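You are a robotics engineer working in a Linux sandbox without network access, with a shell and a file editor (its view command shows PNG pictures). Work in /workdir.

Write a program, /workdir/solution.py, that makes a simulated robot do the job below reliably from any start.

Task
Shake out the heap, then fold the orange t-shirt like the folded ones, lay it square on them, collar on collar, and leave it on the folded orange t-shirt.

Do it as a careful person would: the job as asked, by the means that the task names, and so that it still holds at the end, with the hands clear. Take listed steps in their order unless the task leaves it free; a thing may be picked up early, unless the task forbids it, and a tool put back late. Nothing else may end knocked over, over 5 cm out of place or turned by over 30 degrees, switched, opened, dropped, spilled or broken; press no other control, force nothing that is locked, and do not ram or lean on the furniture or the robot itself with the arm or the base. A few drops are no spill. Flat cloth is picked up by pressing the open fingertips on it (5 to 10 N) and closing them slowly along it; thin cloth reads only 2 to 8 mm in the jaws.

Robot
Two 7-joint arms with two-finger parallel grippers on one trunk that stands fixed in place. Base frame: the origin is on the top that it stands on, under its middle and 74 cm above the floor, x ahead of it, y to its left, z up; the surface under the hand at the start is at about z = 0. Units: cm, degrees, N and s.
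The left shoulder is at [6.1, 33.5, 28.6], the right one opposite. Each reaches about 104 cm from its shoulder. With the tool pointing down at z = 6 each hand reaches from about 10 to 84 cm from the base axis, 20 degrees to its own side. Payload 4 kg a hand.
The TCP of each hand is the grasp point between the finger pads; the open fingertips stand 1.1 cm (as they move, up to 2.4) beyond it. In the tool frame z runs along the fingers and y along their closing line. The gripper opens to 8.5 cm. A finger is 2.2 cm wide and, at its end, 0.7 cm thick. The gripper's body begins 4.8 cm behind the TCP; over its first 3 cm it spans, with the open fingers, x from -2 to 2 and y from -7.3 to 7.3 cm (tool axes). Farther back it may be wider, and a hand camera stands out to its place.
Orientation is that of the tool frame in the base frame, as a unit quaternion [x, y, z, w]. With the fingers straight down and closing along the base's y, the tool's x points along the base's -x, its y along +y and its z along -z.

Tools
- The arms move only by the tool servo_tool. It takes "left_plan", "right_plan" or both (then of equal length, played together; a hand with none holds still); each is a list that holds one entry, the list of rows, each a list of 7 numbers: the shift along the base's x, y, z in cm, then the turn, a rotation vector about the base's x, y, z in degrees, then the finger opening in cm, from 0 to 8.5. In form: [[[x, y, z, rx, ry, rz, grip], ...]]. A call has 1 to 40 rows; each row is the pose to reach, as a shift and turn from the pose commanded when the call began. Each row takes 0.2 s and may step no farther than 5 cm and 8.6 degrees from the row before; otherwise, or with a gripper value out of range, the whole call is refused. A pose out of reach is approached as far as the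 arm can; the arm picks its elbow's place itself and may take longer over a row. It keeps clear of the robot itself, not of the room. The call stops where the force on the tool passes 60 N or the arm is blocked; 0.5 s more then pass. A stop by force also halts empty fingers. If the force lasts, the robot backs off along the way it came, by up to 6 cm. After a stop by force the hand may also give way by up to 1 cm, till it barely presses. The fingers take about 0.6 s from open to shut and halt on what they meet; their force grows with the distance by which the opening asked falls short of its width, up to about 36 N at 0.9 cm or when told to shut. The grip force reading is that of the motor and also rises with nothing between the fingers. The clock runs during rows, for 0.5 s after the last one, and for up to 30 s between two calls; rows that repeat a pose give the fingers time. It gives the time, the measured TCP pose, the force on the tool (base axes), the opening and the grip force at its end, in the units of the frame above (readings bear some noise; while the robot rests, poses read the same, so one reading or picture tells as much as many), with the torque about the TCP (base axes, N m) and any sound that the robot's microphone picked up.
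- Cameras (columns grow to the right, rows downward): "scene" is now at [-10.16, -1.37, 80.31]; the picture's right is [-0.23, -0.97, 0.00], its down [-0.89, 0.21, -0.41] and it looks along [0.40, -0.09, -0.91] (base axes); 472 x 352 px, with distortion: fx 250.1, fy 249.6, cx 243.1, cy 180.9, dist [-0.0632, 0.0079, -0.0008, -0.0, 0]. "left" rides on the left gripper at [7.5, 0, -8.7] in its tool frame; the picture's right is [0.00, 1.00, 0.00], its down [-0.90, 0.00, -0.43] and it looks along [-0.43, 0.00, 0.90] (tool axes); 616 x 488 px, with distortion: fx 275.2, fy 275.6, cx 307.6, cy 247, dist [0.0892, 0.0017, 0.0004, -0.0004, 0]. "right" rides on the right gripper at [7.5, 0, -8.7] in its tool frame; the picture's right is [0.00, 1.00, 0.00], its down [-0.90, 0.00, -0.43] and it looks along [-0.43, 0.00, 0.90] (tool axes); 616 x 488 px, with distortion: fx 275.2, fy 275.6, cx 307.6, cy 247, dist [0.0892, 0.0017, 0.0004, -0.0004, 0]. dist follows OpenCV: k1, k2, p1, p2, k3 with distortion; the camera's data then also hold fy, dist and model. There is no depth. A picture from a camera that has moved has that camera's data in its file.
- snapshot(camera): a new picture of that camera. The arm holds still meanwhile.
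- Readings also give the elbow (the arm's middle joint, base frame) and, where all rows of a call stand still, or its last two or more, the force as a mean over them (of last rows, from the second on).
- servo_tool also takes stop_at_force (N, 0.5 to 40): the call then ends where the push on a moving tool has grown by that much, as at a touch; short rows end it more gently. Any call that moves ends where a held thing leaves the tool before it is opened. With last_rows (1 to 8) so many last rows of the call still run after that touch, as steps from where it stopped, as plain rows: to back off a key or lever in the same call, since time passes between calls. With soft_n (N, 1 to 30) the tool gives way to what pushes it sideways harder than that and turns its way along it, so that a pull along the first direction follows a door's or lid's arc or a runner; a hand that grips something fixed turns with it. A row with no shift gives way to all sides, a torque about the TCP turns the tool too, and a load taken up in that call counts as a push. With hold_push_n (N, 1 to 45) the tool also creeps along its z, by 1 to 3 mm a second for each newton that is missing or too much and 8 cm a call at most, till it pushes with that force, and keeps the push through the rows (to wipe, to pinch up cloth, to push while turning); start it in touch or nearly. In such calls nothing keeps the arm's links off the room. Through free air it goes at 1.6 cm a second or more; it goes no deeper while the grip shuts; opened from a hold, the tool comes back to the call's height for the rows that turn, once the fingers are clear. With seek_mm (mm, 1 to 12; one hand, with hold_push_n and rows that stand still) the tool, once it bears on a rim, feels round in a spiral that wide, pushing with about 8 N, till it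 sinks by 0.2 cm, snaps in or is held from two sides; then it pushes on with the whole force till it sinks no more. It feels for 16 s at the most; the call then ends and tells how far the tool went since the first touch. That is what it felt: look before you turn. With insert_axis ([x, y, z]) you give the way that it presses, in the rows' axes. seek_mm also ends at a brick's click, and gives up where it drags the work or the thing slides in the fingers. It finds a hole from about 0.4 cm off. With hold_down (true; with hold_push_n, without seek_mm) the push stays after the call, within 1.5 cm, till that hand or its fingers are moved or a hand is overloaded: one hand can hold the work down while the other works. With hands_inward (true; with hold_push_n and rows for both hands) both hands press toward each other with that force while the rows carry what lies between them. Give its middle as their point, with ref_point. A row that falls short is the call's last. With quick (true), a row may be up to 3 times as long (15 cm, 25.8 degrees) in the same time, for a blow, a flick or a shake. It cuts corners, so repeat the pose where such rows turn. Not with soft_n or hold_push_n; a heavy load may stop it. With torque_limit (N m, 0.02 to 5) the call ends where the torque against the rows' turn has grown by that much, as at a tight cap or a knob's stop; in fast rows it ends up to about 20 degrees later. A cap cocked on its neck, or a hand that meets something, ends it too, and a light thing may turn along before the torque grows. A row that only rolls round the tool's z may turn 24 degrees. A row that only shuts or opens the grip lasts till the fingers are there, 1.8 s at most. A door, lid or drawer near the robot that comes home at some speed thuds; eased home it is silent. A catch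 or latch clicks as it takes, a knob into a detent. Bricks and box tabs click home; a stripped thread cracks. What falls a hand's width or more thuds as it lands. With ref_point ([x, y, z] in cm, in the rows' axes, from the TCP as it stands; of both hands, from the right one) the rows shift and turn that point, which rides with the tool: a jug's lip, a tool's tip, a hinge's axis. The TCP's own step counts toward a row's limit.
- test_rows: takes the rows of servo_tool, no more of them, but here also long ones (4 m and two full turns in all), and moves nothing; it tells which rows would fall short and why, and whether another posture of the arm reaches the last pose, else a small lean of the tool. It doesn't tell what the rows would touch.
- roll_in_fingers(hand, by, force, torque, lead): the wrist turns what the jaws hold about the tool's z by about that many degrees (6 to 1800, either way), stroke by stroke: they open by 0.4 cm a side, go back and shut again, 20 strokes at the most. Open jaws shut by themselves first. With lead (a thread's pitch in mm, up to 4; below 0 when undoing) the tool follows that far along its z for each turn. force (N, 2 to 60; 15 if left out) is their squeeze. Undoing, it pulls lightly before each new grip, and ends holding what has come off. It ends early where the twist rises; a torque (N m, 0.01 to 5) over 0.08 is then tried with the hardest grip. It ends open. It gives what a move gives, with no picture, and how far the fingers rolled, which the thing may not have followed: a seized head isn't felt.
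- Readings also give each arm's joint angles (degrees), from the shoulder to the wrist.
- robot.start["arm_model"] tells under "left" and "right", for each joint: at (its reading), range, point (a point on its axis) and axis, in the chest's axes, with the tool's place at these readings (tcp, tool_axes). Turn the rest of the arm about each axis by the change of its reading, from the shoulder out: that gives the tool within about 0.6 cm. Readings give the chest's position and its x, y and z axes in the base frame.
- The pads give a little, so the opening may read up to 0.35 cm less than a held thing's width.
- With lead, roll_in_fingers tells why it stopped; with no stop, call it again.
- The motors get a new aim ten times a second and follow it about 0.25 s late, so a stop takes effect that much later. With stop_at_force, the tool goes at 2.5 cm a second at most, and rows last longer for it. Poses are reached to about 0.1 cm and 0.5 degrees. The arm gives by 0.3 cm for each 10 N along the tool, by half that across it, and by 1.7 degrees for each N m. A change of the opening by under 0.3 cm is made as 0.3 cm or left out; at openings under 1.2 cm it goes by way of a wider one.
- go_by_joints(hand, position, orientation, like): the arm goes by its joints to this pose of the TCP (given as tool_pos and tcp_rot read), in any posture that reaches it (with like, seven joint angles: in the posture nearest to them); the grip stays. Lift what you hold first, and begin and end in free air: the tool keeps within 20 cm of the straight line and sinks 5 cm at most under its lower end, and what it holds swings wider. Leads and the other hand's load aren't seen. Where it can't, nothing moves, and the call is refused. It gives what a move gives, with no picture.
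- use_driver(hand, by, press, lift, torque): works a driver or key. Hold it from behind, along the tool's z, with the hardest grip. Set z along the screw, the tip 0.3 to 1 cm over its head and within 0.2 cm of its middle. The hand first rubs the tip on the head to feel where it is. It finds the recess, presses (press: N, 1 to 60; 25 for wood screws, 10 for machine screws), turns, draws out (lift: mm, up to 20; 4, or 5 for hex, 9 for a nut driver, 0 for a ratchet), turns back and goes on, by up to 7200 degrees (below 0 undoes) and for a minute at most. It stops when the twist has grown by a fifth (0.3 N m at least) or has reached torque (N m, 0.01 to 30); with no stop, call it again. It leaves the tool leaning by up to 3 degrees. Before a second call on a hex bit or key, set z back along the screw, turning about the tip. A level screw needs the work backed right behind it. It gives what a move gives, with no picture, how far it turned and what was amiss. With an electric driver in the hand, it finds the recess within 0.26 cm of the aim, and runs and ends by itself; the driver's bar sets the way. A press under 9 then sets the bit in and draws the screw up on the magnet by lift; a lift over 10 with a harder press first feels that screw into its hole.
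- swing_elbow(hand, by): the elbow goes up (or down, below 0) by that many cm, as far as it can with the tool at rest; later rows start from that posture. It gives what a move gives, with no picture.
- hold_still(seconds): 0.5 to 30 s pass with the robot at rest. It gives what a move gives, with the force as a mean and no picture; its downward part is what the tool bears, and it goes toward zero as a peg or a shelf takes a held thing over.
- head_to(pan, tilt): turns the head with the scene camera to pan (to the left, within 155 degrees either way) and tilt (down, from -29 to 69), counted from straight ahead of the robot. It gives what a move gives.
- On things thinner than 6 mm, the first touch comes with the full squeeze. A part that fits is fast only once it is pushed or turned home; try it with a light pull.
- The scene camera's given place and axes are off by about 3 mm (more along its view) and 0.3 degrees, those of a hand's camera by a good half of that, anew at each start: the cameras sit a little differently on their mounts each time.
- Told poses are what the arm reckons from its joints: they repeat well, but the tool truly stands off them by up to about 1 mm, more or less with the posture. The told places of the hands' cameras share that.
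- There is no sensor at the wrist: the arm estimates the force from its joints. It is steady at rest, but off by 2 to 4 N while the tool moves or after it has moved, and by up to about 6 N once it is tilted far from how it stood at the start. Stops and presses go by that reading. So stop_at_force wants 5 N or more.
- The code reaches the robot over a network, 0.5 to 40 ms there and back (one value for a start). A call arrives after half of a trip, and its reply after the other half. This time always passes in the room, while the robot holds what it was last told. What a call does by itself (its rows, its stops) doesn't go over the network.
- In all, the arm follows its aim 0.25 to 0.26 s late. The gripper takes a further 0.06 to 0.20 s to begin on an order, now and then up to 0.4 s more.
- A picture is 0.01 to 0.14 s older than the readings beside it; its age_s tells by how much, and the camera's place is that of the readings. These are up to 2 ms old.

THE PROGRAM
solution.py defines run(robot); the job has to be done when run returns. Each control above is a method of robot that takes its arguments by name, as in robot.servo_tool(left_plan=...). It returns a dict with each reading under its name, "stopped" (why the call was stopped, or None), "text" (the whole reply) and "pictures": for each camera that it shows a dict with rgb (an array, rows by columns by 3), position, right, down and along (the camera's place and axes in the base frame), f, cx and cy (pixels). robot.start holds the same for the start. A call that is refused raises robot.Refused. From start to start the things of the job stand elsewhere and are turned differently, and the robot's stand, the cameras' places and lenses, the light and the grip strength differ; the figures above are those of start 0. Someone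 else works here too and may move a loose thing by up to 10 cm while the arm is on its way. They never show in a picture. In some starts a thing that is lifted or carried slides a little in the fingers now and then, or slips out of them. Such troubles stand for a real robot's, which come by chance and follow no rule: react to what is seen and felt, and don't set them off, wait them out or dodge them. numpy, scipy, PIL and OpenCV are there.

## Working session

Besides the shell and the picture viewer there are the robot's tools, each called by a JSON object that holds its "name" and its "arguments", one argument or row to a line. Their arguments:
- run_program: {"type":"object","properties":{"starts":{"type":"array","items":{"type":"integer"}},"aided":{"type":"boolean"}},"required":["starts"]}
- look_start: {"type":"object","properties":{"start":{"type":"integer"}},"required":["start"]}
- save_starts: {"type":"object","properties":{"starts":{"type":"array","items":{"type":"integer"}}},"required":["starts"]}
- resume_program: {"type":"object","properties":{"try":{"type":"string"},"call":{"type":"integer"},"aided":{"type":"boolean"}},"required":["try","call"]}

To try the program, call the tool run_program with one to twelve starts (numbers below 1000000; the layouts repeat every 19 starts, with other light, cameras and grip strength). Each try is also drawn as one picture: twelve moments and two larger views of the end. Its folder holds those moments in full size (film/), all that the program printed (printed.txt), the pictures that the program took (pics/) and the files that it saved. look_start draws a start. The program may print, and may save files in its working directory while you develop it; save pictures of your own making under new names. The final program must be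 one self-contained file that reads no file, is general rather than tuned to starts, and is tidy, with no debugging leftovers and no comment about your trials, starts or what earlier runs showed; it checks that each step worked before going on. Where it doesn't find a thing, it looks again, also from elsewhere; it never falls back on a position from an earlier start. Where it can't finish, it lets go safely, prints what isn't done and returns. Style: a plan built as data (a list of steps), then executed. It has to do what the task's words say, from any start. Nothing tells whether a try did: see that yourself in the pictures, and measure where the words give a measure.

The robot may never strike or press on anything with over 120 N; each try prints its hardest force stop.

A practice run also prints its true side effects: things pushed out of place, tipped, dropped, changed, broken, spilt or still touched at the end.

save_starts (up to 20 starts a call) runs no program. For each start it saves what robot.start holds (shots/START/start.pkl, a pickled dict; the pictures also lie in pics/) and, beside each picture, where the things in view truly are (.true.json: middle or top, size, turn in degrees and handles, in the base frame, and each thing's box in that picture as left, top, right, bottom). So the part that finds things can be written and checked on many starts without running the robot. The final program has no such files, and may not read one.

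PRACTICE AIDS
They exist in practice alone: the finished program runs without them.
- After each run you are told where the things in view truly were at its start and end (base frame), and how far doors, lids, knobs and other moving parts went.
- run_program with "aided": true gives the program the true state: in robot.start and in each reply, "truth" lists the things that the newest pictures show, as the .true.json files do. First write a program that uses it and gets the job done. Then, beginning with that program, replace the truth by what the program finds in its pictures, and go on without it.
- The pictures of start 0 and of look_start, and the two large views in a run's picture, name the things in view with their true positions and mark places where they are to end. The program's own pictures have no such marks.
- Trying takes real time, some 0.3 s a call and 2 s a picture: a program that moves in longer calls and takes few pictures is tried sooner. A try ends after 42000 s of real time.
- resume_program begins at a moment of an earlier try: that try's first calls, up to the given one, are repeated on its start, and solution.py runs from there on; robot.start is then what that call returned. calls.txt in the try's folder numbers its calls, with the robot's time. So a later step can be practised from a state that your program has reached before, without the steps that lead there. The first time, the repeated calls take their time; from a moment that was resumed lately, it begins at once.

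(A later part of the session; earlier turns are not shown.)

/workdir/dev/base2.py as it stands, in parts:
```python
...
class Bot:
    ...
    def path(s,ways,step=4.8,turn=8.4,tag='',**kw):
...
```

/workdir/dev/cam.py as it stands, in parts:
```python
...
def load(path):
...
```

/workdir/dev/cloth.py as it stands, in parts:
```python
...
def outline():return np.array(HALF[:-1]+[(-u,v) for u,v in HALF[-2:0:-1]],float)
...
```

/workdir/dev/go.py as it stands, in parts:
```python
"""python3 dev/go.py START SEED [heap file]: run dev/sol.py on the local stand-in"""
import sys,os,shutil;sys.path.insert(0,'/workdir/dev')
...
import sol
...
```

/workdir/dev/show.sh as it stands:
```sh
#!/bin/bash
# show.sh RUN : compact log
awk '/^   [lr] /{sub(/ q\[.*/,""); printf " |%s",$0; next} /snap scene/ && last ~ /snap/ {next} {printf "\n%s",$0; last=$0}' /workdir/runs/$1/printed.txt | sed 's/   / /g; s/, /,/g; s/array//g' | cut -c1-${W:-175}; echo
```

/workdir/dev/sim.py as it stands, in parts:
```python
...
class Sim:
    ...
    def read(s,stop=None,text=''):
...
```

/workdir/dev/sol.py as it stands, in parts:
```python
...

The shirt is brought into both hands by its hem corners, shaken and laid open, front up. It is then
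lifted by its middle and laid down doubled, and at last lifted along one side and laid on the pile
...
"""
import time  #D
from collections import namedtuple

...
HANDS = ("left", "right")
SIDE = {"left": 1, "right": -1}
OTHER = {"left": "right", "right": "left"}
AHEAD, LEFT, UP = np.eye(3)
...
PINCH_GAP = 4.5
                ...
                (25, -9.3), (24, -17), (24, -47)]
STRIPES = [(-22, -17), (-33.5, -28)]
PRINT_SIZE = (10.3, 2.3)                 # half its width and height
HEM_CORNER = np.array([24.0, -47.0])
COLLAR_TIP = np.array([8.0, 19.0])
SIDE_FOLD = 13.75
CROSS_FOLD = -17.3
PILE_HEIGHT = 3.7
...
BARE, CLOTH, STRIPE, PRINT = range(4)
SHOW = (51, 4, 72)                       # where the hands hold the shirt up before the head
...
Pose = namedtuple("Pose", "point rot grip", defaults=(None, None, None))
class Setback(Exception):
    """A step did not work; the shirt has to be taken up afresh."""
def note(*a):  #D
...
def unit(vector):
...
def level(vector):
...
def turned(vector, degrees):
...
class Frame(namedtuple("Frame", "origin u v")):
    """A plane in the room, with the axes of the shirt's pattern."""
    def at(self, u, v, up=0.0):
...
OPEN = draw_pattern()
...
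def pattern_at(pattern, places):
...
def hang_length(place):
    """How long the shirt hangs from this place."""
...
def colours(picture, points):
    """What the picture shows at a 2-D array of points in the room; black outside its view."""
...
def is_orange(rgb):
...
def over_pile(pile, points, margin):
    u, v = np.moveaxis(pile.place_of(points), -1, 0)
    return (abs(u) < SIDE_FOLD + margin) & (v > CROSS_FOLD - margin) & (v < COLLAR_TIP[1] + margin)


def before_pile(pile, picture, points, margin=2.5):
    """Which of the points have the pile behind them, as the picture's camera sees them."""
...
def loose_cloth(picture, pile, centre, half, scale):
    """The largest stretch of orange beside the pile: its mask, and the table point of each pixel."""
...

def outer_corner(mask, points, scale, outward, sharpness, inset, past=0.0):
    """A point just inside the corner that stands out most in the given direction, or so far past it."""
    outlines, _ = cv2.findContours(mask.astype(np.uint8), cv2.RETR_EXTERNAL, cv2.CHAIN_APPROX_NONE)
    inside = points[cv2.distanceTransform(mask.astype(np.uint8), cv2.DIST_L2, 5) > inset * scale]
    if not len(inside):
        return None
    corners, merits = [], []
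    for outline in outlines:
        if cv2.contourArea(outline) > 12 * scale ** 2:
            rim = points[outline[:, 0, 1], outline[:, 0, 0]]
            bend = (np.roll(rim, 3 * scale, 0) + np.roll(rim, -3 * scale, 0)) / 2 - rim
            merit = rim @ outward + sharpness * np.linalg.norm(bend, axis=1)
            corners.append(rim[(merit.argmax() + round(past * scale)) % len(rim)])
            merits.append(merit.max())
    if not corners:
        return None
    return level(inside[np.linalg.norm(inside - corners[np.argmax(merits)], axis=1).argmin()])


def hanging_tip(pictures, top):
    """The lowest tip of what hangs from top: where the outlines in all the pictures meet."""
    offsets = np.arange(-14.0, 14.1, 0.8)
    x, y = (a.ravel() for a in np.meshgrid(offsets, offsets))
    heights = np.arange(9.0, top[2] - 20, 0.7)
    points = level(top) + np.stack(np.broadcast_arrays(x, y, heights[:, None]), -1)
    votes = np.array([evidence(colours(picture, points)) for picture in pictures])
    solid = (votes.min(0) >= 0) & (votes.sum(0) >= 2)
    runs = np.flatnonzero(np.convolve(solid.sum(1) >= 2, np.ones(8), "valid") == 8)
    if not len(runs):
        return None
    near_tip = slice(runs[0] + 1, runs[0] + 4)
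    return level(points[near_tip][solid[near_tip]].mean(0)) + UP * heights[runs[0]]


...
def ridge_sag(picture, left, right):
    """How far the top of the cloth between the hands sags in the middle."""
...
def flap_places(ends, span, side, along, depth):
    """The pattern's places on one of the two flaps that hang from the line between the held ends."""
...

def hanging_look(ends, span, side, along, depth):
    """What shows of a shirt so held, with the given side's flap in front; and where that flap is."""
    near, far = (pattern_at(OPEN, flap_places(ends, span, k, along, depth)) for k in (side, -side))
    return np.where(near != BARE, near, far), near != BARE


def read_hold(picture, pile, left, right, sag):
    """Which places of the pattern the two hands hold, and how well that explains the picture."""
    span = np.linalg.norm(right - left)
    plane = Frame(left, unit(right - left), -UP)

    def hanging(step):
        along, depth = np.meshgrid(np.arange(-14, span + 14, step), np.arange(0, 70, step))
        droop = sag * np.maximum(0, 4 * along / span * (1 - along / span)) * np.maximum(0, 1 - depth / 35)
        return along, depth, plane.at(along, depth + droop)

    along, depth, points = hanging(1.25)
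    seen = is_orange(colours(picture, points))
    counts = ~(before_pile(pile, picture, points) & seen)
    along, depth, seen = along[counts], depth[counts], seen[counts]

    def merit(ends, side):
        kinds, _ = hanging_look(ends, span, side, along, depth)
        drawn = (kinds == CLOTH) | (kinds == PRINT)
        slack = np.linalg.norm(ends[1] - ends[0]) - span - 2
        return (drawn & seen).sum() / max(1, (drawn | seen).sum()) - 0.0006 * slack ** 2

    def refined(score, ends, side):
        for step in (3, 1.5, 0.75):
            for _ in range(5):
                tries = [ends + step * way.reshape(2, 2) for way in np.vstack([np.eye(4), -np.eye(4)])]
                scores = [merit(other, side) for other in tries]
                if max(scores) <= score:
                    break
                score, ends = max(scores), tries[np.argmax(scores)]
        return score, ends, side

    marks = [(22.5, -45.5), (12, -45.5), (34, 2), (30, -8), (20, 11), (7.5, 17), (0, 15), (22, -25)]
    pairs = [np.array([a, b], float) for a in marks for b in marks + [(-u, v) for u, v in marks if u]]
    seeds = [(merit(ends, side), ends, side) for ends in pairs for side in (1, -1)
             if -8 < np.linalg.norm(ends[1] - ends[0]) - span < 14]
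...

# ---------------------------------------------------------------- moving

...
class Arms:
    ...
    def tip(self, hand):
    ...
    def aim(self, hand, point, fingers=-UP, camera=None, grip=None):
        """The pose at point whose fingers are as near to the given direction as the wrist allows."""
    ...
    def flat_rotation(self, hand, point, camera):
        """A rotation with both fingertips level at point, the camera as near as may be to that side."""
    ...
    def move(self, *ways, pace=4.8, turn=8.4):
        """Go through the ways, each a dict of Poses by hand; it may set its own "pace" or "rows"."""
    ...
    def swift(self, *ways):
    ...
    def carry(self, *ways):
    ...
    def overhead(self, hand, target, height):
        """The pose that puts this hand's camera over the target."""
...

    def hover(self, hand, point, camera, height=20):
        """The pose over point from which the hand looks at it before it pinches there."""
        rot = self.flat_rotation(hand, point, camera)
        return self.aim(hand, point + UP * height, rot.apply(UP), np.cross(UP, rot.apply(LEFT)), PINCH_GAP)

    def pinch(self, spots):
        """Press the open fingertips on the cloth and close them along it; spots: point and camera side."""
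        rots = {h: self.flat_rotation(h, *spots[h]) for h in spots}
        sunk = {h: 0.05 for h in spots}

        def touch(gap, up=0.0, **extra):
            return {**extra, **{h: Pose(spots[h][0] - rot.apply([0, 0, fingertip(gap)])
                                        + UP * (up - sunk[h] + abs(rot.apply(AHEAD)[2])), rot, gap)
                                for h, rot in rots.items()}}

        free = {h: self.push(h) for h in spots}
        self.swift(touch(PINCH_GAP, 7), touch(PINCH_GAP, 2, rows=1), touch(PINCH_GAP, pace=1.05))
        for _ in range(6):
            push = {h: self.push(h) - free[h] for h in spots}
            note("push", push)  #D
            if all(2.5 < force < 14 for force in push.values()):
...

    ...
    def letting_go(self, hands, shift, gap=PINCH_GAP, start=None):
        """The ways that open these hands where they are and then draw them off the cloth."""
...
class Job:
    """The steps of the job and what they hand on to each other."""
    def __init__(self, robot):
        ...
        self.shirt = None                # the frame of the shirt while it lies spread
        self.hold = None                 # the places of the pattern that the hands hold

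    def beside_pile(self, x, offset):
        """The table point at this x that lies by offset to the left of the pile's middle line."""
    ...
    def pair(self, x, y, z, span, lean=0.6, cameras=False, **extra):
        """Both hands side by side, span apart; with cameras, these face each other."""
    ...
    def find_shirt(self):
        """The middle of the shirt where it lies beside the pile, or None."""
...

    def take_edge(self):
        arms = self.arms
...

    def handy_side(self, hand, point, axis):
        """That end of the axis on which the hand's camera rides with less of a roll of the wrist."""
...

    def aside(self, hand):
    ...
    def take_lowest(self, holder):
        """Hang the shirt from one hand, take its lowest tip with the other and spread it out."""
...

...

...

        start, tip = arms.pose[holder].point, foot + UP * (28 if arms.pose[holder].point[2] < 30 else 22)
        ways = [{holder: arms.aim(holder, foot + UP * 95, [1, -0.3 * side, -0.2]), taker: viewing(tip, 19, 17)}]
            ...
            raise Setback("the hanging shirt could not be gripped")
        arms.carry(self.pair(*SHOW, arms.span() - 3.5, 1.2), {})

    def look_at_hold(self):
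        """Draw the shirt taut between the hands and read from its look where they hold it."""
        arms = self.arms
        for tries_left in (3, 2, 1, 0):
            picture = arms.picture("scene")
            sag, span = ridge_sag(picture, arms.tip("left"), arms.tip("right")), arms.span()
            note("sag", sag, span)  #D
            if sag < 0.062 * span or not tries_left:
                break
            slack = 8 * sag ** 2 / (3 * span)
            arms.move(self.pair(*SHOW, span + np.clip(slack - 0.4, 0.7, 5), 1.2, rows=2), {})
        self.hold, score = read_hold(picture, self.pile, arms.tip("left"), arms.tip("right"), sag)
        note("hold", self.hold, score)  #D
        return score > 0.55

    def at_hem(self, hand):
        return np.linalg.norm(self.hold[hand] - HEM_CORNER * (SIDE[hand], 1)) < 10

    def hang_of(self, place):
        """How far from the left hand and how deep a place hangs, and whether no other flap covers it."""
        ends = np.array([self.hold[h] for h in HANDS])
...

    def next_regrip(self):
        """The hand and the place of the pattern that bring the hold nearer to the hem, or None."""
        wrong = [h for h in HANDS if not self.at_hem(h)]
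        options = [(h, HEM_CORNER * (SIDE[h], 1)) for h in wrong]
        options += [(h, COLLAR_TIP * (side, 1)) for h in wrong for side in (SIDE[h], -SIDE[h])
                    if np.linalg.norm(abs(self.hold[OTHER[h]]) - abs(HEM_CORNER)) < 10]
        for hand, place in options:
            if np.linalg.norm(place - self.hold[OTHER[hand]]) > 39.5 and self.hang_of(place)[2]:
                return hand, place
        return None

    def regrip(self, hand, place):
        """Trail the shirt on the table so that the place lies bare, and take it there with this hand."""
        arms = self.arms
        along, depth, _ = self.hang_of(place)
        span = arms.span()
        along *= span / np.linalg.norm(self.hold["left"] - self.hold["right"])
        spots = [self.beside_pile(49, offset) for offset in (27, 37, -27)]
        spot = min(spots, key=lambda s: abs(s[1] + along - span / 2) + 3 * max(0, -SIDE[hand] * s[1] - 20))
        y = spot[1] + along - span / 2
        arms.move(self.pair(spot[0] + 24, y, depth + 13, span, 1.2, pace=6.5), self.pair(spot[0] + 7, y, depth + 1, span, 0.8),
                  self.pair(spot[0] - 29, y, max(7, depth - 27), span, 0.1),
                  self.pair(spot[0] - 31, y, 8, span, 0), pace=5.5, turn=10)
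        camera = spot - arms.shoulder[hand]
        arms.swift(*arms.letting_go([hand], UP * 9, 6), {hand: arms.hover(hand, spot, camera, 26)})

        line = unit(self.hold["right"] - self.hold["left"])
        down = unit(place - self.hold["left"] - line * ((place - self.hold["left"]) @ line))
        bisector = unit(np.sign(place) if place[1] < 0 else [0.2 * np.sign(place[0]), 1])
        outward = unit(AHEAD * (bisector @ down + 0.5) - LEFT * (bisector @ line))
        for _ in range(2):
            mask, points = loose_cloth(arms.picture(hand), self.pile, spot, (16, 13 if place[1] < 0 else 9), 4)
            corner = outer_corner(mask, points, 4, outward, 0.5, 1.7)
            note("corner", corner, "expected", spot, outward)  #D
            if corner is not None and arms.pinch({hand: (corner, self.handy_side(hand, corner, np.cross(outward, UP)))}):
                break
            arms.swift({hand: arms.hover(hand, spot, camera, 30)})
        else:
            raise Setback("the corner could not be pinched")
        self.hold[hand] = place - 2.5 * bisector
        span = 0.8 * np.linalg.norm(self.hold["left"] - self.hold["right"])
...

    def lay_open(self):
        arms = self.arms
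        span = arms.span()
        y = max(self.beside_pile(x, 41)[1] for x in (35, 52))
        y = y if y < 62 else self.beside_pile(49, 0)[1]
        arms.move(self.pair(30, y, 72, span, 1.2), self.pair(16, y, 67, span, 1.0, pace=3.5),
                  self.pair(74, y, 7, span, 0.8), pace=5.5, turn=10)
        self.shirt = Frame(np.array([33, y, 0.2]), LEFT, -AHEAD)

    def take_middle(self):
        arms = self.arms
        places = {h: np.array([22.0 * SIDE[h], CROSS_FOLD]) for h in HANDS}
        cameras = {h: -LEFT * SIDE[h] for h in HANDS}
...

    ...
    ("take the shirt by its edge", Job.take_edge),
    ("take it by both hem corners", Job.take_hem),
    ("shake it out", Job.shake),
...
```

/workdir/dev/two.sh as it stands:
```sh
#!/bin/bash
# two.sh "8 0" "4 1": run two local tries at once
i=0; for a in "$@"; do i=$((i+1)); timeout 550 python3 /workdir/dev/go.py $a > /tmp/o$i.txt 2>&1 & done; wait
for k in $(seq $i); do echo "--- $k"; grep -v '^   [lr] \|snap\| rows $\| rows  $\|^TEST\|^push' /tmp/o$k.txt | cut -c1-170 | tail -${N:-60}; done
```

```bash
cd /workdir; W=300 dev/show.sh 009_start4 | tail -28;  W=300 dev/show.sh 010_start8 | sed -n '14,75p' | cut -c1-230
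```

```text
pile [42.53,8.92,3.7] -4.3 0.94
[28s sim 9.3] 6 rows | l [34.9,49.2,45.1] F[1.1,-0.1,-1.4] gap 8.53 | r [37.8,4.6,48.1] F[0.2,-1.2,0.9] gap 8.53
[29s sim ] snap right  T [[30.5,75.7,0.4],[30.6,64.9,0.2],[18.5,77.4,1.2],[36.5,71.6,0.1]] [23.2,56.5,0.4] 0.12
pile [43.08,9.4,3.7] -3.6 0.93
== take the shirt by its edge
[33s sim ] snap left  T [[30.5,75.7,0.4],[30.6,64.9,0.2],[18.5,77.4,1.2],[36.5,71.6,0.1]] [23.2,56.5,0.4] 0.12
[35s sim ] snap right  T [[30.5,75.7,0.4],[30.6,64.9,0.2],[18.5,77.4,1.2],[36.5,71.6,0.1]] [23.2,56.5,0.4] 0.12
[41s sim 12.6] 6 rows | l [24.3,58.6,38.1] F[0.6,-0.5,0.0] gap 8.53 | r [42.0,-41.9,41.8] F[0.1,-1.2,1.6] gap 8.53
[43s sim ] snap left  T [[30.5,75.7,0.4],[30.6,64.9,0.2],[18.5,77.4,1.2],[36.5,71.6,0.1]] [23.2,56.5,0.4] 0.12
edge [18.15,68.76,0.0]
[48s sim 14.7] 6 rows | l [18.2,68.8,24.0] F[0.7,-1.7,0.5] gap 4.51 | r [42.1,-41.9,42.0] F[0.1,-2.4,2.2] gap 8.53
[49s sim ] snap left  T [[30.5,75.7,0.4],[30.6,64.9,0.2],[18.5,77.4,1.2],[36.5,71.6,0.1]] [23.2,56.5,0.4] 0.12
edge [18.4,68.26,0.0]
[74s sim 16.3] 5 rows | l [18.6,68.6,2.6] F[1.8,0.4,12.4] gap 4.72 | r [42.1,-41.9,42.0] F[-0.2,-2.8,1.5] gap 8.53
push {'left': 11.9}
[111s sim 17.5] 3 rows | l [18.6,68.5,3.0] F[3.7,0.6,12.7] gap 0.57 | r [42.1,-41.9,42.0] F[-0.1,-2.8,1.5] gap 8.53
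== take it by both hem corners
[414s sim 23.9] 22 rows | l [42.1,36.4,94.9] F[-0.6,-0.3,-1.5] gap 0.48 | r [59.0,17.7,25.4] F[-1.9,-1.9,2.9] gap 8.53
[479s sim ] snap right  T [[38.2,35.5,28.1],[46.5,36.7,51.0],[51.5,37.7,91.7],[44.3,39.4,34.7]] [45.6,29.9,65.0] 0.07
tip [38.24,36.13,28.6]
[545s sim 27.6] 3 rows | l [42.1,36.5,94.9] F[-0.6,-0.4,-1.4] gap 0.48 | r [40.2,21.4,31.9] F[-1.2,-1.3,1.6] gap 8.53
[548s sim ] snap right  T [[39.4,35.0,28.1],[46.6,37.1,51.0],[51.6,37.7,91.7],[44.1,39.6,34.7]] [45.8,30.2,64.9] 0.06
tip [39.22,35.17,28.6]
tip [39.97,35.2,28.5]
TEST right hand would fall short: row 2,3,4,5,6,7,8 (row 2: joint 1 at its end (1 is at the shoulder); short by 2.4 cm and 0.0 degrees; another posture of the arm reaches the last pose)
[618s sim 29.5] 8 rows | l [42.1,36.5,94.9] F[-0.7,-0.6,-1.5] gap 0.48 | r [40.0,26.0,30.6] F[0.0,-4.2,1.7] gap 8.53
not done: take it by both hem corners a hand did not get to its place

[65s sim ] snap left  T [[34.5,37.5,0.4],[39.3,27.8,0.2],[23.0,33.7,1.2],[41.7,36.4,0.1]] [36.4,17.0,0.4] 0.12
edge [31.24,19.11,0.0] [31.24,20.61,0.0] [31.74,21.86,0.0]
[69s sim 23.2] 2 rows | l [31.2,20.6,24.0] F[-0.3,-0.2,0.7] gap 4.52 | r [42.0,-42.0,42.0] F[-2.8,-0.1,1.5] gap 8.52
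[70s sim ] snap left  T [[34.5,37.5,0.4],[39.3,27.8,0.2],[23.0,33.7,1.2],[41.7,36.4,0.1]] [36.4,17.0,0.4] 0.12
edge [31.24,19.36,0.0] [31.49,20.86,0.0] [31.99,22.11,0.0]
[139s sim 25.1] 5 rows | l [31.7,21.0,2.8] F[-0.2,1.7,19.9] gap 4.72 | r [42.0,-42.0,42.0] F[-2.8,-0.1,1.5] gap 8.52
push {'left': 19.2}
[211s sim 26.3] 1 rows | l [31.6,20.9,2.9] F[1.0,0.0,12.6] gap 4.56 | r [42.0,-42.0,42.0] F[-2.8,-0.2,1.6] gap 8.52
push {'left': 11.9}
[308s sim 28.1] 3 rows | l [31.5,20.8,3.0] F[0.8,0.3,7.2] gap 0.24 | r [42.0,-42.0,42.0] F[-2.8,-0.1,1.6] gap 8.52
== take it by both hem corners
[441s sim 33.0] 21 rows | l [42.0,8.0,95.0] F[-1.0,-1.0,-3.2] gap 0.24 | r [59.0,-11.0,34.0] F[0.7,-1.8,0.7] gap 8.52
[464s sim ] snap right  T [[56.5,8.1,30.6],[47.1,9.5,34.5],[44.4,12.7,69.6],[42.3,-0.1,55.9]] [42.9,8.0,85.4] 0.08
tip [50.37,10.15,22.3]
[481s sim 35.3] 1 rows | l [42.0,8.0,95.0] F[-1.0,-1.3,-3.7] gap 0.24 | r [59.0,-11.0,28.4] F[2.0,-0.5,2.2] gap 8.52
[503s sim ] snap right  T [[57.2,8.2,30.8],[47.7,8.6,34.5],[44.3,12.2,69.6],[43.2,-0.9,56.0]] [43.0,7.8,85.4] 0.09
tip [51.32,8.3,24.4]
[532s sim 38.5] 2 rows | l [42.0,8.0,95.0] F[-0.6,-1.3,-3.5] gap 0.24 | r [46.8,-7.9,30.5] F[1.2,0.2,0.4] gap 8.52
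[534s sim ] snap right  T [[57.1,8.1,30.8],[47.6,8.7,34.5],[44.3,12.3,69.6],[43.1,-0.8,56.0]] [43.0,7.8,85.4] 0.08
tip [51.88,8.48,24.4]
tip [52.76,4.47,23.51]
[619s sim 42.4] 10 rows | l [42.0,8.0,94.9] F[-0.7,-1.4,-3.5] gap 0.24 | r [52.8,4.8,25.0] F[-0.4,0.2,-0.1] gap 0.24
[709s sim 45.8] 14 rows | l [49.5,37.7,73.2] F[0.0,-3.3,-2.4] gap 0.24 | r [49.6,-29.9,73.3] F[-1.0,1.4,-1.0] gap 0.24
[712s sim ] snap scene  T [[53.5,-24.7,65.9],[52.3,-15.4,43.4],[55.1,29.4,45.5],[46.0,11.0,42.2]] [51.0,31.6,62.6] 0.21
sag 8.29 66.67
[758s sim 47.0] 3 rows | l [49.5,38.9,73.2] F[0.9,-4.2,-1.5] gap 0.24 | r [49.6,-31.0,73.2] F[-0.6,3.0,-0.6] gap 0.24
[761s sim ] snap scene  T [[53.5,-25.5,66.1],[53.3,-15.2,43.9],[55.2,28.9,46.1],[46.1,10.9,43.6]] [51.1,32.1,63.1] 0.21
sag 6.18 69.02
[815s sim 49.0] 3 rows | l [49.5,39.4,73.2] F[0.7,-4.1,-0.9] gap 0.24 | r [49.5,-31.6,73.3] F[-0.3,3.5,-0.4] gap 0.24
[817s sim ] snap scene  T [[53.5,-26.0,66.3],[53.3,-15.3,44.4],[55.2,28.3,46.5],[45.9,10.5,44.6]] [51.2,32.1,63.5] 0.21
sag 4.45 70.09
[841s sim 50.2] 3 rows | l [49.5,39.7,73.2] F[0.1,-3.7,-1.5] gap 0.24 | r [49.5,-31.8,73.3] F[-0.6,2.7,0.0] gap 0.24
[843s sim ] snap scene  T [[53.4,-26.2,66.3],[53.3,-15.3,44.5],[55.1,28.2,46.7],[45.9,10.6,45.0]] [51.1,32.2,63.8] 0.21
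sag 3.97 70.79
ink 0.01 patch 89.33 side -1 True
hold {'left': ([-22.25, 14.  ]),'right': ([ 28.5,-45.5])} 0.7
[950s sim 55.3] 20 rows | l [18.2,41.9,9.8] F[0.0,-2.6,-0.5] gap 0.24 | r [18.9,-30.6,9.6] F[-0.2,0.3,0.8] gap 0.24
[1025s sim 59.1] 10 rows | l [18.2,41.9,9.8] F[-0.4,-2.2,-0.9] gap 0.24 | r [49.0,-0.1,26.1] F[-1.5,-1.8,1.4] gap 4.48
[1027s sim ] snap right  T [[22.0,-25.2,0.5],[42.0,-13.5,2.4],[37.6,29.5,0.1],[29.7,11.0,0.4]] [18.0,34.0,2.0] 0.48
corner [49.25,-7.73,0.0] expected [49.0,0.02,0.0] [1.0,-0.05,0.0]
[1069s sim 61.2] 7 rows | l [18.2,41.9,9.8] F[-0.5,-2.4,-1.0] gap 0.24 | r [49.4,-7.8,2.3] F[-2.2,-0.9,7.3] gap 4.52
push {'right': 5.9}
[1095s sim 62.3] 3 rows | l [18.2,41.9,9.8] F[-0.4,-2.6,-0.9] gap 0.24 | r [49.3,-7.8,2.6] F[-2.4,-0.1,4.9] gap 0.4
[1183s sim 66.7] 15 rows | l [49.5,28.1,73.2] F[0.5,-0.2,-2.0] gap 0.2 | r [49.6,-20.2,73.2] F[-0.6,0.1,-0.3] gap 0.28
[1186s sim ] snap scene  T [[48.1,-21.6,38.0],[50.7,-21.4,62.1],[56.3,26.8,44.0],[47.3,24.3,31.8]] [52.6,26.7,61.4] 0.19
sag 5.96 47.39
[1206s sim 67.9] 3 rows | l [49.5,28.9,73.2] F[0.7,-1.9,-1.0] gap 0.2 | r [49.6,-21.0,73.3] F[-0.4,2.7,0.0] gap 0.28
[1208s sim ] snap scene  T [[48.6,-22.0,38.0],[50.6,-21.9,62.1],[56.6,26.5,44.1],[47.4,23.7,31.9]] [52.6,27.2,61.5] 0.18
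sag 5.09 48.99
[1229s sim 69.2] 3 rows | l [49.5,29.4,73.2] F[2.2,-1.9,-1.2] gap 0.2 | r [49.5,-21.4,73.2] F[-1.0,1.7,1.3] gap 0.28
[1231s sim ] snap scene  T [[48.9,-22.0,37.9],[50.7,-22.3,62.0],[56.4,26.4,44.1],[47.3,24.2,32.0]] [52.6,27.6,61.5] 0.18
sag 4.68 50.0
[1251s sim 70.4] 3 rows | l [49.5,29.8,73.2] F[2.0,-0.7,-1.3] gap 0.2 | r [49.6,-21.8,73.2] F[-0.1,2.7,0.6] gap 0.28
[1253s sim ] snap scene  T [[48.9,-22.1,37.9],[50.7,-22.6,62.0],[56.7,26.1,44.2],[47.4,24.4,32.1]] [52.7,27.8,61.6] 0.18
sag 4.27 50.76
ink 0.02 patch 89.78 side -1 True
hold {'left': ([-13.5, 11. ]),'right': ([-20.25,-45.5 ])} 0.69
[1352s sim 75.5] 20 rows | l [17.9,48.0,9.9] F[1.6,-2.7,0.0] gap 0.2 | r [18.2,-3.9,9.9] F[-0.4,-1.3,2.0] gap 0.28
[1433s sim 80.1] 12 rows | l [49.1,0.1,26.0] F[-1.0,-1.8,0.1] gap 4.48 | r [18.2,-3.8,10.0] F[-0.4,-1.4,2.4] gap 0.28
[1435s sim ] snap left  T [[42.0,-5.6,0.2],[22.4,-6.8,0.7],[39.7,45.1,4.4],[42.5,42.5,0.8]] [19.3,45.1,1.6] 0.52
corner [53.0,-3.48,0.0] expected [49.0,0.02,0.0] [0.9,-0.43,0.0]
[1479s sim 82.5] 9 rows | l [53.1,-3.4,2.3] F[1.8,-0.4,3.8] gap 4.48 | r [18.2,-3.8,10.0] F[-0.4,-1.4,2.4] gap 0.28
```

```bash
cd /workdir; cp dev/sol.py dev/sol_hem.py; python3 - <<'E'
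s=open('dev/sol.py').read()
def rep(a,b,new):
    global s
    i=s.index(a);j=s.index(b,i)
    s=s[:i]+new+s[j:]
rep('The shirt is brought into both','"""\nimport time','''The shirt is brought into both hands by its sleeves, shaken and laid open, front up. It is then lifted
by its middle and laid down doubled, and at last lifted along one side and laid on the pile in an S,
which turns both sides under. Lengths are in cm.
''')
s=s.replace('''PRINT_SIZE = (10.3, 2.3)                 # half its width and height
HEM_CORNER = np.array([24.0, -47.0])
COLLAR_TIP = np.array([8.0, 19.0])
''','''PRINT_SIZE = (10.3, 2.3)                 # half its width and height
SLEEVE_TIP = np.array([36.9, 2.9])
SLEEVE_WAY = np.array([0.966, 0.26])     # the way that this corner points
COLLAR_TOP = 19.0
''').replace('STRIPES = [(-22, -17), (-33.5, -28)]','STRIPES = [(-22, -17), (-33.5, -28)]     # on the front alone').replace('COLLAR_TIP[1]','COLLAR_TOP')
rep('def outer_corner(','def hanging_tip(','''def outer_corner(mask, points, scale, merit, inset):
    """A point just inside that place of the outline which has the highest merit."""
    outlines, _ = cv2.findContours(mask.astype(np.uint8), cv2.RETR_EXTERNAL, cv2.CHAIN_APPROX_NONE)
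    outlines = [outline[:, 0] for outline in outlines if cv2.contourArea(outline) > 12 * scale ** 2]
    inside = points[cv2.distanceTransform(mask.astype(np.uint8), cv2.DIST_L2, 5) > inset * scale]
    if not outlines or not len(inside):
        return None
    columns, rows = np.vstack(outlines).T
    corner = points[rows, columns][merit(points[rows, columns]).argmax()]
    return level(inside[np.linalg.norm(inside - corner, axis=1).argmin()])


def heap_middle(mask, points):
    """The middle of the heap's bulk, with the stripes in it and without its loose ends."""
    bulk = cv2.morphologyEx(mask.astype(np.uint8), cv2.MORPH_CLOSE, cv2.getStructuringElement(cv2.MORPH_ELLIPSE, (45, 45)))
    depth = cv2.distanceTransform(bulk, cv2.DIST_L2, 5)
    return level(points[depth >= 0.7 * depth.max()].mean(0))


''')
rep('def hanging_look(','# ---------------------------------------------------------------- moving','''def hanging_look(ends, span, side, along, depth):
    """Where a shirt so held shows orange, with the given side's flap nearer to the camera."""
    near, far = (pattern_at(OPEN, flap_places(ends, span, k, along, depth)) for k in (side, -side))
    kinds = np.where(near != BARE, near, far)
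    front_shows = (near != BARE) == (side < 0)
    return (kinds != BARE) & ~((kinds == STRIPE) & front_shows)


def read_hold(picture, pile, left, right, sag, expected):
    """Which places of the pattern the two hands hold, and how well that explains the picture."""
    span = np.linalg.norm(right - left)
    along, depth = np.meshgrid(np.arange(-14, span + 14, 1.25), np.arange(0, 70, 1.25))
    droop = sag * np.maximum(0, 4 * along / span * (1 - along / span)) * np.maximum(0, 1 - depth / 35)
    points = Frame(left, unit(right - left), -UP).at(along, depth + droop)
    seen = is_orange(colours(picture, points))
    counts = ~(before_pile(pile, picture, points) & seen)
    along, depth, seen = along[counts], depth[counts], seen[counts]

    def merit(ends, side):
        drawn = hanging_look(ends, span, side, along, depth)
        slack = np.linalg.norm(ends[1] - ends[0]) - span - 2
        surprise = sum(min(30, np.linalg.norm(end - expected[h])) for h, end in zip(HANDS, ends) if h in expected)
        return (drawn & seen).sum() / max(1, (drawn | seen).sum()) - 0.0006 * slack ** 2 - 0.0015 * surprise

    def refined(score, ends, side):
        for step in (3, 1.5, 0.75):
            for _ in range(5):
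                tries = [ends + step * way.reshape(2, 2) for way in np.vstack([np.eye(4), -np.eye(4)])]
                scores = [merit(other, side) for other in tries]
                if max(scores) <= score:
                    break
                score, ends = max(scores), tries[np.argmax(scores)]
        return score, ends, side

    marks = [(22.5, -45.5), (12, -45.5), (34, 2), (30, -8), (20, 11), (7.5, 17), (22, -25)]
    marks += [(-u, v) for u, v in marks]
    pairs = [np.array([a, b], float) for a in marks for b in marks]
    seeds = [(merit(ends, side), ends, side) for ends in pairs for side in (1, -1)
             if -8 < np.linalg.norm(ends[1] - ends[0]) - span < 14]
    if not seeds:
        return {}, 0.0
    seeds.sort(key=lambda seed: -seed[0])
    fits = [refined(*seed) for seed in seeds[:8]]
    note("fits", [(round(float(f[0]), 2), f[1].round().astype(int).tolist(), f[2]) for f in sorted(fits, key=lambda f: -f[0])[:5]])  #D
    score, ends, _ = max(fits, key=lambda fit: fit[0])
    return dict(zip(HANDS, ends)), score


''')
rep('    def hover(','    def pinch(','''    def hover(self, hand, point, camera, height=20):
        """The pose before point from which the hand looks at it and then goes to pinch there."""
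        rot = self.flat_rotation(hand, point, camera)
        fingers = rot.apply(UP)
        return self.aim(hand, point + fingers * height / fingers[2], fingers, np.cross(UP, rot.apply(LEFT)), PINCH_GAP)

''')
s=s.replace('self.hold = None                 #','self.hold = {}                   #')
rep('    def take_edge(','    def handy_side(','''    def find_loose_end(self, hand, middle, inset):
        """A point on the end that sticks out farthest from the heap, seen twice alike from above."""
        arms, spot, post = self.arms, None, middle
        for height in (50, 42, 42, 42):
            line = level(post - arms.shoulder[hand])
            post = post + unit(line) * max(0, 27 - np.linalg.norm(line))
            arms.swift({hand: arms.overhead(hand, post, height), OTHER[hand]: self.aside(OTHER[hand])})
            mask, points = loose_cloth(arms.picture(hand), self.pile, middle, (40, 45), 4)
            if not mask.any():
                return None
            before, middle = spot, heap_middle(mask, points)
            spot = outer_corner(mask, points, 4, lambda rim: np.linalg.norm(rim - middle, axis=1), inset)
            note("edge", middle, spot)  #D
            if spot is None or before is not None and np.linalg.norm(spot - before) < 3:
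                break
            post = (middle + spot) / 2
        return spot

    def take_edge(self):
        arms = self.arms
        for attempt in range(5):
            if arms.holding:
                return
            middle = self.find_shirt()
            if middle is None:
                raise Setback("the shirt is not in sight")
            hand = "left" if middle[1] > -10 else "right"
            spot = self.find_loose_end(hand, middle, 2 + 0.3 * attempt)
            if spot is not None:
                camera = spot - arms.shoulder[hand]
                self.hold = {hand: SLEEVE_TIP * (SIDE[hand], 1)}
                if arms.pinch({hand: (spot + 0.2 * UP, camera)}, {hand: arms.hover(hand, spot, camera, 19)}):
                    return
                arms.swift({hand: arms.hover(hand, spot, camera, 19)})
            arms.swift({hand: self.aside(hand)})
        raise Setback("the shirt could not be pinched")

''')
s=s.replace('def pinch(self, spots):','def pinch(self, spots, *approach):').replace('self.swift(touch(PINCH_GAP, 7),','self.swift(*approach, touch(PINCH_GAP, 7),')
s=s.replace('foot + UP * (28 if arms.pose[holder].point[2] < 30 else 22)','foot + UP * 22').replace('arms.span() - 3.5, 1.2','arms.span() - 2, 1.2')
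rep('    def look_at_hold(','    def hang_of(','''    def look_at_hold(self):
        """Draw the shirt taut between the hands and read from its look where they hold it."""
        arms = self.arms
        for tries_left in (3, 2, 1, 0):
            picture = arms.picture("scene")
            sag, span = ridge_sag(picture, arms.tip("left"), arms.tip("right")), arms.span()
            note("sag", sag, span)  #D
            if sag < 0.08 * span or not tries_left:
                break
            slack = 8 * sag ** 2 / (3 * span)
            arms.move(self.pair(*SHOW, span + np.clip(slack, 1, 6), 1.2, rows=2), {})
        hold, score = read_hold(picture, self.pile, arms.tip("left"), arms.tip("right"), sag, self.hold)
        note("hold", hold, score)  #D
        self.hold = hold if score > 0.5 else {}

    def at_sleeve(self, hand):
        u, v = self.hold[hand]
        return u * SIDE[hand] > 19 and v > -8

''')
rep('    def next_regrip(','    def lay_open(','''    def next_regrip(self):
        """The hand that can take its own sleeve next, or None."""
        for hand in self.hold:
            place = SLEEVE_TIP * (SIDE[hand], 1)
            if not self.at_sleeve(hand) and np.linalg.norm(place - self.hold[OTHER[hand]]) > 39.5 and self.hang_of(place)[2]:
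                return hand
        return None

    def regrip(self, hand):
        """Trail the shirt on the table so that this hand's sleeve lies bare, and take it by its tip."""
        arms, place, way = self.arms, SLEEVE_TIP * (SIDE[hand], 1), SLEEVE_WAY * (SIDE[hand], 1)
        along, depth, _ = self.hang_of(place)
        span = arms.span()
        along *= span / np.linalg.norm(self.hold["left"] - self.hold["right"])
        spots = [self.beside_pile(48, offset) for offset in (29, 39, -29)]
        spot = min(spots, key=lambda s: abs(s[1] + along - span / 2) + 3 * max(0, -SIDE[hand] * s[1] - 20))
        y = spot[1] + along - span / 2
        arms.move(self.pair(spot[0] + 24, y, depth + 13, span, 1.2, pace=6.5), self.pair(spot[0] + 7, y, depth + 1, span, 0.8),
                  self.pair(spot[0] - 27, y, max(7, depth - 27), span, 0.1),
                  self.pair(spot[0] - 29, y, 8, span, 0), pace=5.5, turn=10)
        camera = spot - arms.shoulder[hand]
        arms.swift(*arms.letting_go([hand], UP * 9, 6), {hand: arms.hover(hand, spot, camera, 26)})

        line = unit(self.hold["right"] - self.hold["left"])
        down = unit(place - self.hold["left"] - line * ((place - self.hold["left"]) @ line))
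        outward = unit(AHEAD * (way @ down + 0.3) - LEFT * (way @ line))
        for height in (30, 26):
            mask, points = loose_cloth(arms.picture(hand), self.pile, spot, (16, 16), 4)
            corner = outer_corner(mask, points, 4, lambda rim: rim @ outward, 1.8)
            note("corner", corner, "expected", spot, outward)  #D
            if corner is not None and arms.pinch({hand: (corner, self.handy_side(hand, corner, np.cross(outward, UP)))}):
                break
            arms.swift({hand: arms.hover(hand, spot, camera, height)})
        else:
            raise Setback("the sleeve could not be pinched")
        self.hold[hand] = place - 2.5 * way
        span = 0.86 * np.linalg.norm(self.hold["left"] - self.hold["right"])
        arms.carry({hand: Pose(arms.pose[hand].point + UP * 8)},
                   self.pair(42, y * 0.6, 40, 0.85 * span, 0.4), self.pair(*SHOW, span, 1.2), {})

    def take_sleeves(self):
        arms = self.arms
        newest, kept = "right", None
        for _ in range(7):
            if len(arms.holding) == 1:
                newest = OTHER[min(arms.holding)]
                self.hold.pop(newest, None)
                self.take_lowest(OTHER[newest])
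            self.look_at_hold()
            if self.hold and all(self.at_sleeve(h) for h in HANDS):
                return
            hand = self.next_regrip()
            if hand:
                newest, kept = hand, None
                self.regrip(hand)
            else:
                outermost = max(self.hold, key=lambda h: hang_length(self.hold[h]) + 20 * self.at_sleeve(h), default=newest)
                kept = outermost if outermost != kept else newest
                arms.carry(*arms.letting_go([OTHER[kept]], LEFT * SIDE[kept] * -8, 8.5))
        raise Setback("the sleeves were not found")

    def shake(self):
        span = self.arms.span()
        up, down = (self.pair(x, 4, z, span - 3, 1.2, rows=1) for x, z in ((54, 81), (48, 70)))
        self.arms.move(*[up, {}, down, {}] * 2, self.pair(*SHOW, span, 1.2, rows=3), pace=14, turn=20)
        self.arms.picture("scene")  #D

''')
rep('    def lay_open(','    def take_middle(','''    def lay_open(self):
        arms = self.arms
        span = arms.span()
        y = max(self.beside_pile(x, 41)[1] for x in (35, 52))
        arms.move(self.pair(62, y, 62, span, 1.2), self.pair(72, y, 55, span, 1.2, pace=3.5),
                  self.pair(64, y, 42, span, 1.0), self.pair(23, y, 5, span, 0.1), pace=5.5, turn=10)
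        left, right = self.hold["left"], self.hold["right"]
        u = turned(LEFT, -np.degrees(np.arctan2(*(left - right)[::-1])))
        frame = Frame(level(arms.tip("left") + arms.tip("right")) / 2 + 0.2 * UP, u, turned(u, 90))
        self.shirt = frame._replace(origin=frame.at(*(left + right) / -2))

''')
s=s.replace('("take it by both hem corners", Job.take_hem)','("take it by both sleeves", Job.take_sleeves)')
open('dev/sol.py','w').write(s)
E
cat > dev/t2.py <<'E'
import sys;sys.path.insert(0,'/workdir/dev')
import cam,sol,numpy as np,time
far=sol.Frame(np.array([42.,-28,3.7]),sol.LEFT,-sol.AHEAD)
for f,l,r in (('006_start3/pics/029',(48.5,39.2,54.4),(48.5,-26,54.4)),('010_start8/pics/056',(51,39.4,72),(51,-31.4,72)),('010_start8/pics/080',(51,29.4,72),(51,-21.4,72))):
    p=cam.load(f'runs/{f}_scene.png');l,r=np.array(l),np.array(r);sag=sol.ridge_sag(p,l,r);t=time.time();print(f,sag,sol.read_hold(p,far,l,r,sag,{}),time.time()-t)
for f,m in(('009_start8/pics/017',(37,28,0)),('009_start4/pics/017',(29,66,0))):
    p=cam.load(f'runs/{f}_left.png');mask,pts=sol.loose_cloth(p,far._replace(origin=np.array([42,m[1]-60,3.7])),np.array(m,float),(40,45),4);mid=sol.heap_middle(mask,pts)
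    d=np.linalg.norm(pts[mask>0]-mid,axis=1);a=np.degrees(np.arctan2(*(pts[mask>0]-mid)[:,1::-1].T))
    print(mid,sol.outer_corner(mask,pts,4,lambda r:np.linalg.norm(r-mid,axis=1),2),[(k,round(d[abs(a-k)<15].max(initial=0),1)) for k in range(-165,180,30)])
E
python3 dev/t2.py
```

```text
fits [(0.79, [[-14, -41], [32, 10]], 1), (0.72, [[18, 12], [-16, -46]], 1), (0.72, [[-18, 12], [16, -46]], 1), (0.72, [[18, 12], [-16, -46]], 1), (0.72, [[-18, 12], [16, -46]], 1)]
006_start3/pics/029 -1.8491666666666668 ({'left': array([-14.25, -41.  ]), 'right': array([31.75, 10.25])}, np.float64(0.7923469655680595)) 0.35261082649230957
fits [(0.73, [[-23, 14], [26, -46]], 1), (0.73, [[23, 14], [-26, -46]], 1), (0.72, [[-28, 11], [27, -42]], 1), (0.72, [[18, 18], [-22, -48]], 1), (0.71, [[23, -43], [-24, 16]], 1)]
010_start8/pics/056 3.9743589743589745 ({'left': array([-23.,  14.]), 'right': array([ 26.25, -45.5 ])}, np.float64(0.7315782528159517)) 0.3826260566711426
fits [(0.72, [[20, -43], [12, 14]], 1), (0.71, [[19, -46], [16, 13]], 1), (0.69, [[19, -46], [16, 13]], -1), (0.69, [[-20, 15], [-21, -44]], 1), (0.69, [[16, -48], [19, 10]], -1)]
010_start8/pics/080 4.269401709401709 ({'left': array([ 19.5 , -43.25]), 'right': array([12.5, 14. ])}, np.float64(0.7175452451001464)) 0.341886043548584
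[37.20142003 27.9857997   0.        ] [24.5  32.25  0.  ] [(-165, np.float64(12.5)), (-135, np.float64(11.8)), (-105, np.float64(11.9)), (-75, np.float64(10.9)), (-45, np.float64(6.4)), (-15, np.float64(13.1)), (15, np.float64(13.1)), (45, np.float64(13.7)), (75, np.float64(4.4)), (105, np.float64(10.7)), (135, np.float64(14.0)), (165, np.float64(15.6))]
[27.60124269 66.31652047  0.        ] [18.25 75.5   0.  ] [(-165, np.float64(11.3)), (-135, np.float64(11.6)), (-105, np.float64(10.8)), (-75, np.float64(0.0)), (-45, np.float64(12.0)), (-15, np.float64(12.1)), (15, np.float64(13.3)), (45, np.float64(0.0)), (75, np.float64(10.6)), (105, np.float64(13.1)), (135, np.float64(15.2)), (165, np.float64(12.7))]
```

```bash
cd /workdir; python3 - <<'E'
s=open('dev/sol.py').read()
def rep(a,b,new):
    global s
    i=s.index(a);j=s.index(b,i)
    s=s[:i]+new+s[j:]
s=s.replace("corner = points[rows, columns][merit(points[rows, columns]).argmax()]","corner = points[rows, columns][merit[rows, columns].argmax()]")
rep('def heap_middle(','def hanging_tip(','''def heap_shape(mask, points, scale):
    """The middle of a heap's bulk, and for each pixel how far and slender it sticks out from there."""
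    disc = cv2.getStructuringElement(cv2.MORPH_ELLIPSE, (11 * scale + 1,) * 2)
    bulk = cv2.morphologyEx(mask.astype(np.uint8), cv2.MORPH_CLOSE, disc)
    depth = cv2.distanceTransform(bulk, cv2.DIST_L2, 5)
    middle = level(points[depth >= 0.7 * depth.max()].mean(0))
    return middle, np.linalg.norm(points - middle, axis=2) - 25 * cv2.GaussianBlur(bulk.astype(np.float32), (0, 0), 5 * scale)


''')
s=s.replace('''            before, middle = spot, heap_middle(mask, points)
            spot = outer_corner(mask, points, 4, lambda rim: np.linalg.norm(rim - middle, axis=1), inset)
''','''            middle, merit = heap_shape(mask, points, 4)
            before, spot = spot, outer_corner(mask, points, 4, merit, inset)
''').replace("lambda rim: rim @ outward","points @ outward").replace("(50, 42, 42, 42)","(55, 46, 46, 46)")
open('dev/sol.py','w').write(s)
E
cat > dev/t2.py <<'E'
import sys;sys.path.insert(0,'/workdir/dev')
import cam,sol,numpy as np,time,json
def heap(f,k):
    tr=[]
    for c in('scene','left','right'):tr+=json.load(open(f'shots/{k}/pics/000_{c}.true.json'))['things']
    w=[t for t in tr if 'work' in t['name']][0];m=np.array(w['centre'])
    p=cam.load(f);mask,pts=sol.loose_cloth(p,sol.Frame(np.array([42,m[1]-60,3.7]),sol.LEFT,-sol.AHEAD),m,(40,45),4);mid,mer=sol.heap_shape(mask,pts,4)
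    d=mer[mask>0];a=np.degrees(np.arctan2(*(pts[mask>0]-mid)[:,1::-1].T))
    print(mid.round(1),sol.outer_corner(mask,pts,4,mer,2),w['own_corners'][2],[(k,round(float(d[abs(a-k)<15].max(initial=0)),1)) for k in range(-165,180,30)])
heap('runs/009_start8/pics/017_left.png',8);heap('runs/009_start4/pics/017_left.png',4);heap('runs/010_start8/pics/016_left.png',8);heap('runs/010_start4/pics/016_left.png',4)
E
python3 dev/t2.py; N=50 dev/two.sh "8 0" "4 1"
```

```text
[37.1 27.8  0. ] [24.45 32.25  0.  ] [23.0, 33.7, 1.2] [(-165, 1.9), (-135, 2.7), (-105, 3.0), (-75, 1.4), (-45, 0.0), (-15, 4.2), (15, 4.0), (45, 6.7), (75, 0.0), (105, 1.5), (135, 6.3), (165, 8.5)]
[27.7 66.3  0. ] [18.25 75.4   0.  ] [18.5, 77.4, 1.2] [(-165, 2.4), (-135, 3.2), (-105, 1.2), (-75, 0.0), (-45, 2.5), (-15, 2.9), (15, 6.6), (45, 4.5), (75, 1.2), (105, 3.8), (135, 8.3), (165, 3.0)]
[37.1 27.7  0. ] [24.45 32.25  0.  ] [23.0, 33.7, 1.2] [(-165, 1.8), (-135, 2.6), (-105, 3.1), (-75, 1.4), (-45, 0.0), (-15, 4.4), (15, 4.2), (45, 6.5), (75, 0.0), (105, 1.8), (135, 6.0), (165, 8.6)]
[27.7 66.1  0. ] [18.25 75.4   0.  ] [18.5, 77.4, 1.2] [(-165, 2.2), (-135, 3.0), (-105, 0.9), (-75, 0.0), (-45, 2.8), (-15, 3.3), (15, 6.7), (45, 0.0), (75, 1.5), (105, 4.2), (135, 8.6), (165, 2.9)]
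--- 1
== find the pile
[0s sim 8.4] joints  
[1s sim 16.2] joints  
pile [44.88, -27.76, 3.7] 9.3 0.94
pile [45.41, -27.91, 3.7] 10.0 0.98
== take the shirt by its edge
edge [46.96, 24.05, 0.0] [58.25, 15.4, 0.0]
edge [46.78, 24.15, 0.0] [57.96, 15.05, 0.0]
== take it by both sleeves
tip [41.68, 12.19, 24.4]
tip [39.83, 12.56, 25.1]
tip [37.66, 18.56, 23.9]
sag 6.58 68.75
sag 4.63 70.43
fits [(0.76, [[-16, 15], [24, -48]], -1), (0.66, [[21, 14], [-26, -44]], 1), (0.66, [[16, 16], [-25, -47]], 1), (0.65, [[-21, 14], [26, -44]], 1), (0.64, [[15, 16], [-26,
hold {'left': array([-16.25,  14.75]), 'right': array([ 24.  , -47.75])} 0.76
corner [45.0, -9.0, 0.0] expected [48.0, 2.0, 0.0] [0.97, -0.24, 0.0]
[48s sim 53.2] 17 rows stopped in row 1 (right hand): the held thing left the tool 
not done: take it by both sleeves the shirt slipped out of the fingers
RESULT along 8.9..24.1 (+-18.2) across 45.1..62.1 (+-13.8) top 69.0 neck 16.9,56.1,1.8 t 53 active 30
24.5 left grips 8 at [(-20, 12), (-16, 12), (-16, 16), (-12, 12)]
33.6 right grips 1 at [(24, -48)]
48.6 left grips 8 at [(-24, -48), (-20, -48), (-20, -44), (-16, -44)]
52.7 torn out of right
--- 2
== find the pile
[0s sim 7.4] joints  
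[1s sim 14.3] joints  
pile [43.25, 8.94, 3.7] -2.8 0.93
pile [43.75, 8.91, 3.7] -2.8 0.96
== take the shirt by its edge
edge [37.02, 62.06, 0.0] [42.91, 47.59, 0.0]
edge [36.96, 62.11, 0.0] [42.77, 47.56, 0.0]
== take it by both sleeves
tip [42.62, 39.57, 36.3]
tip [41.89, 39.62, 36.3]
tip [42.05, 39.36, 36.3]
tip [42.71, 38.27, 36.05]
sag 6.05 54.88
sag 3.45 56.66
fits [(0.76, [[34, -6], [-28, -22]], -1), (0.76, [[34, -4], [-28, -21]], 1), (0.73, [[17, 14], [-18, -42]], 1), (0.73, [[16, 14], [-18, -42]], 1), (0.73, [[-34, -4], [28,
hold {'left': array([34. , -5.5]), 'right': array([-28., -22.])} 0.76
tip [43.3, 30.55, 25.1]
tip [42.79, 32.55, 25.8]
tip [41.16, 30.37, 24.69]
sag 5.52 66.38
sag 4.07 67.61
fits [(0.75, [[-18, 16], [22, -45]], -1), (0.75, [[-20, 16], [23, -44]], -1), (0.65, [[21, 15], [-23, -44]], 1), (0.65, [[21, 14], [-24, -44]], 1), (0.64, [[-21, 15], [23
hold {'left': array([-18.5,  15.5]), 'right': array([ 22.5 , -44.75])} 0.75
tip [41.81, -21.24, 11.1]
tip [44.4, -17.23, 12.5]
tip [43.32, -15.76, 13.2]
tip [44.56, -18.32, 12.95]
sag 9.01 78.98
[75s sim 69.0] 3 rows stopped in row 1 (left hand): the held thing left the tool 
not done: take it by both sleeves the shirt slipped out of the fingers
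RESULT along -3.0..14.4 (+-18.2) across -60.6..-44.2 (+-13.8) top 74.1 neck 6.4,-49.9,6.3 t 69 active 46
24.1 left grips 7 at [(-20, 12), (-16, 16), (-12, 12), (-8, 16)]
35.0 right grips 15 at [(-24, -44), (-20, -44), (-20, -40), (-16, -48), (-16, -44), (-12, -40)]
48.8 right grips 2 at [(24, -44)]
63.5 left grips 8 at [(-36, 0), (-36, 4), (-32, 4)]
68.5 torn out of left
```

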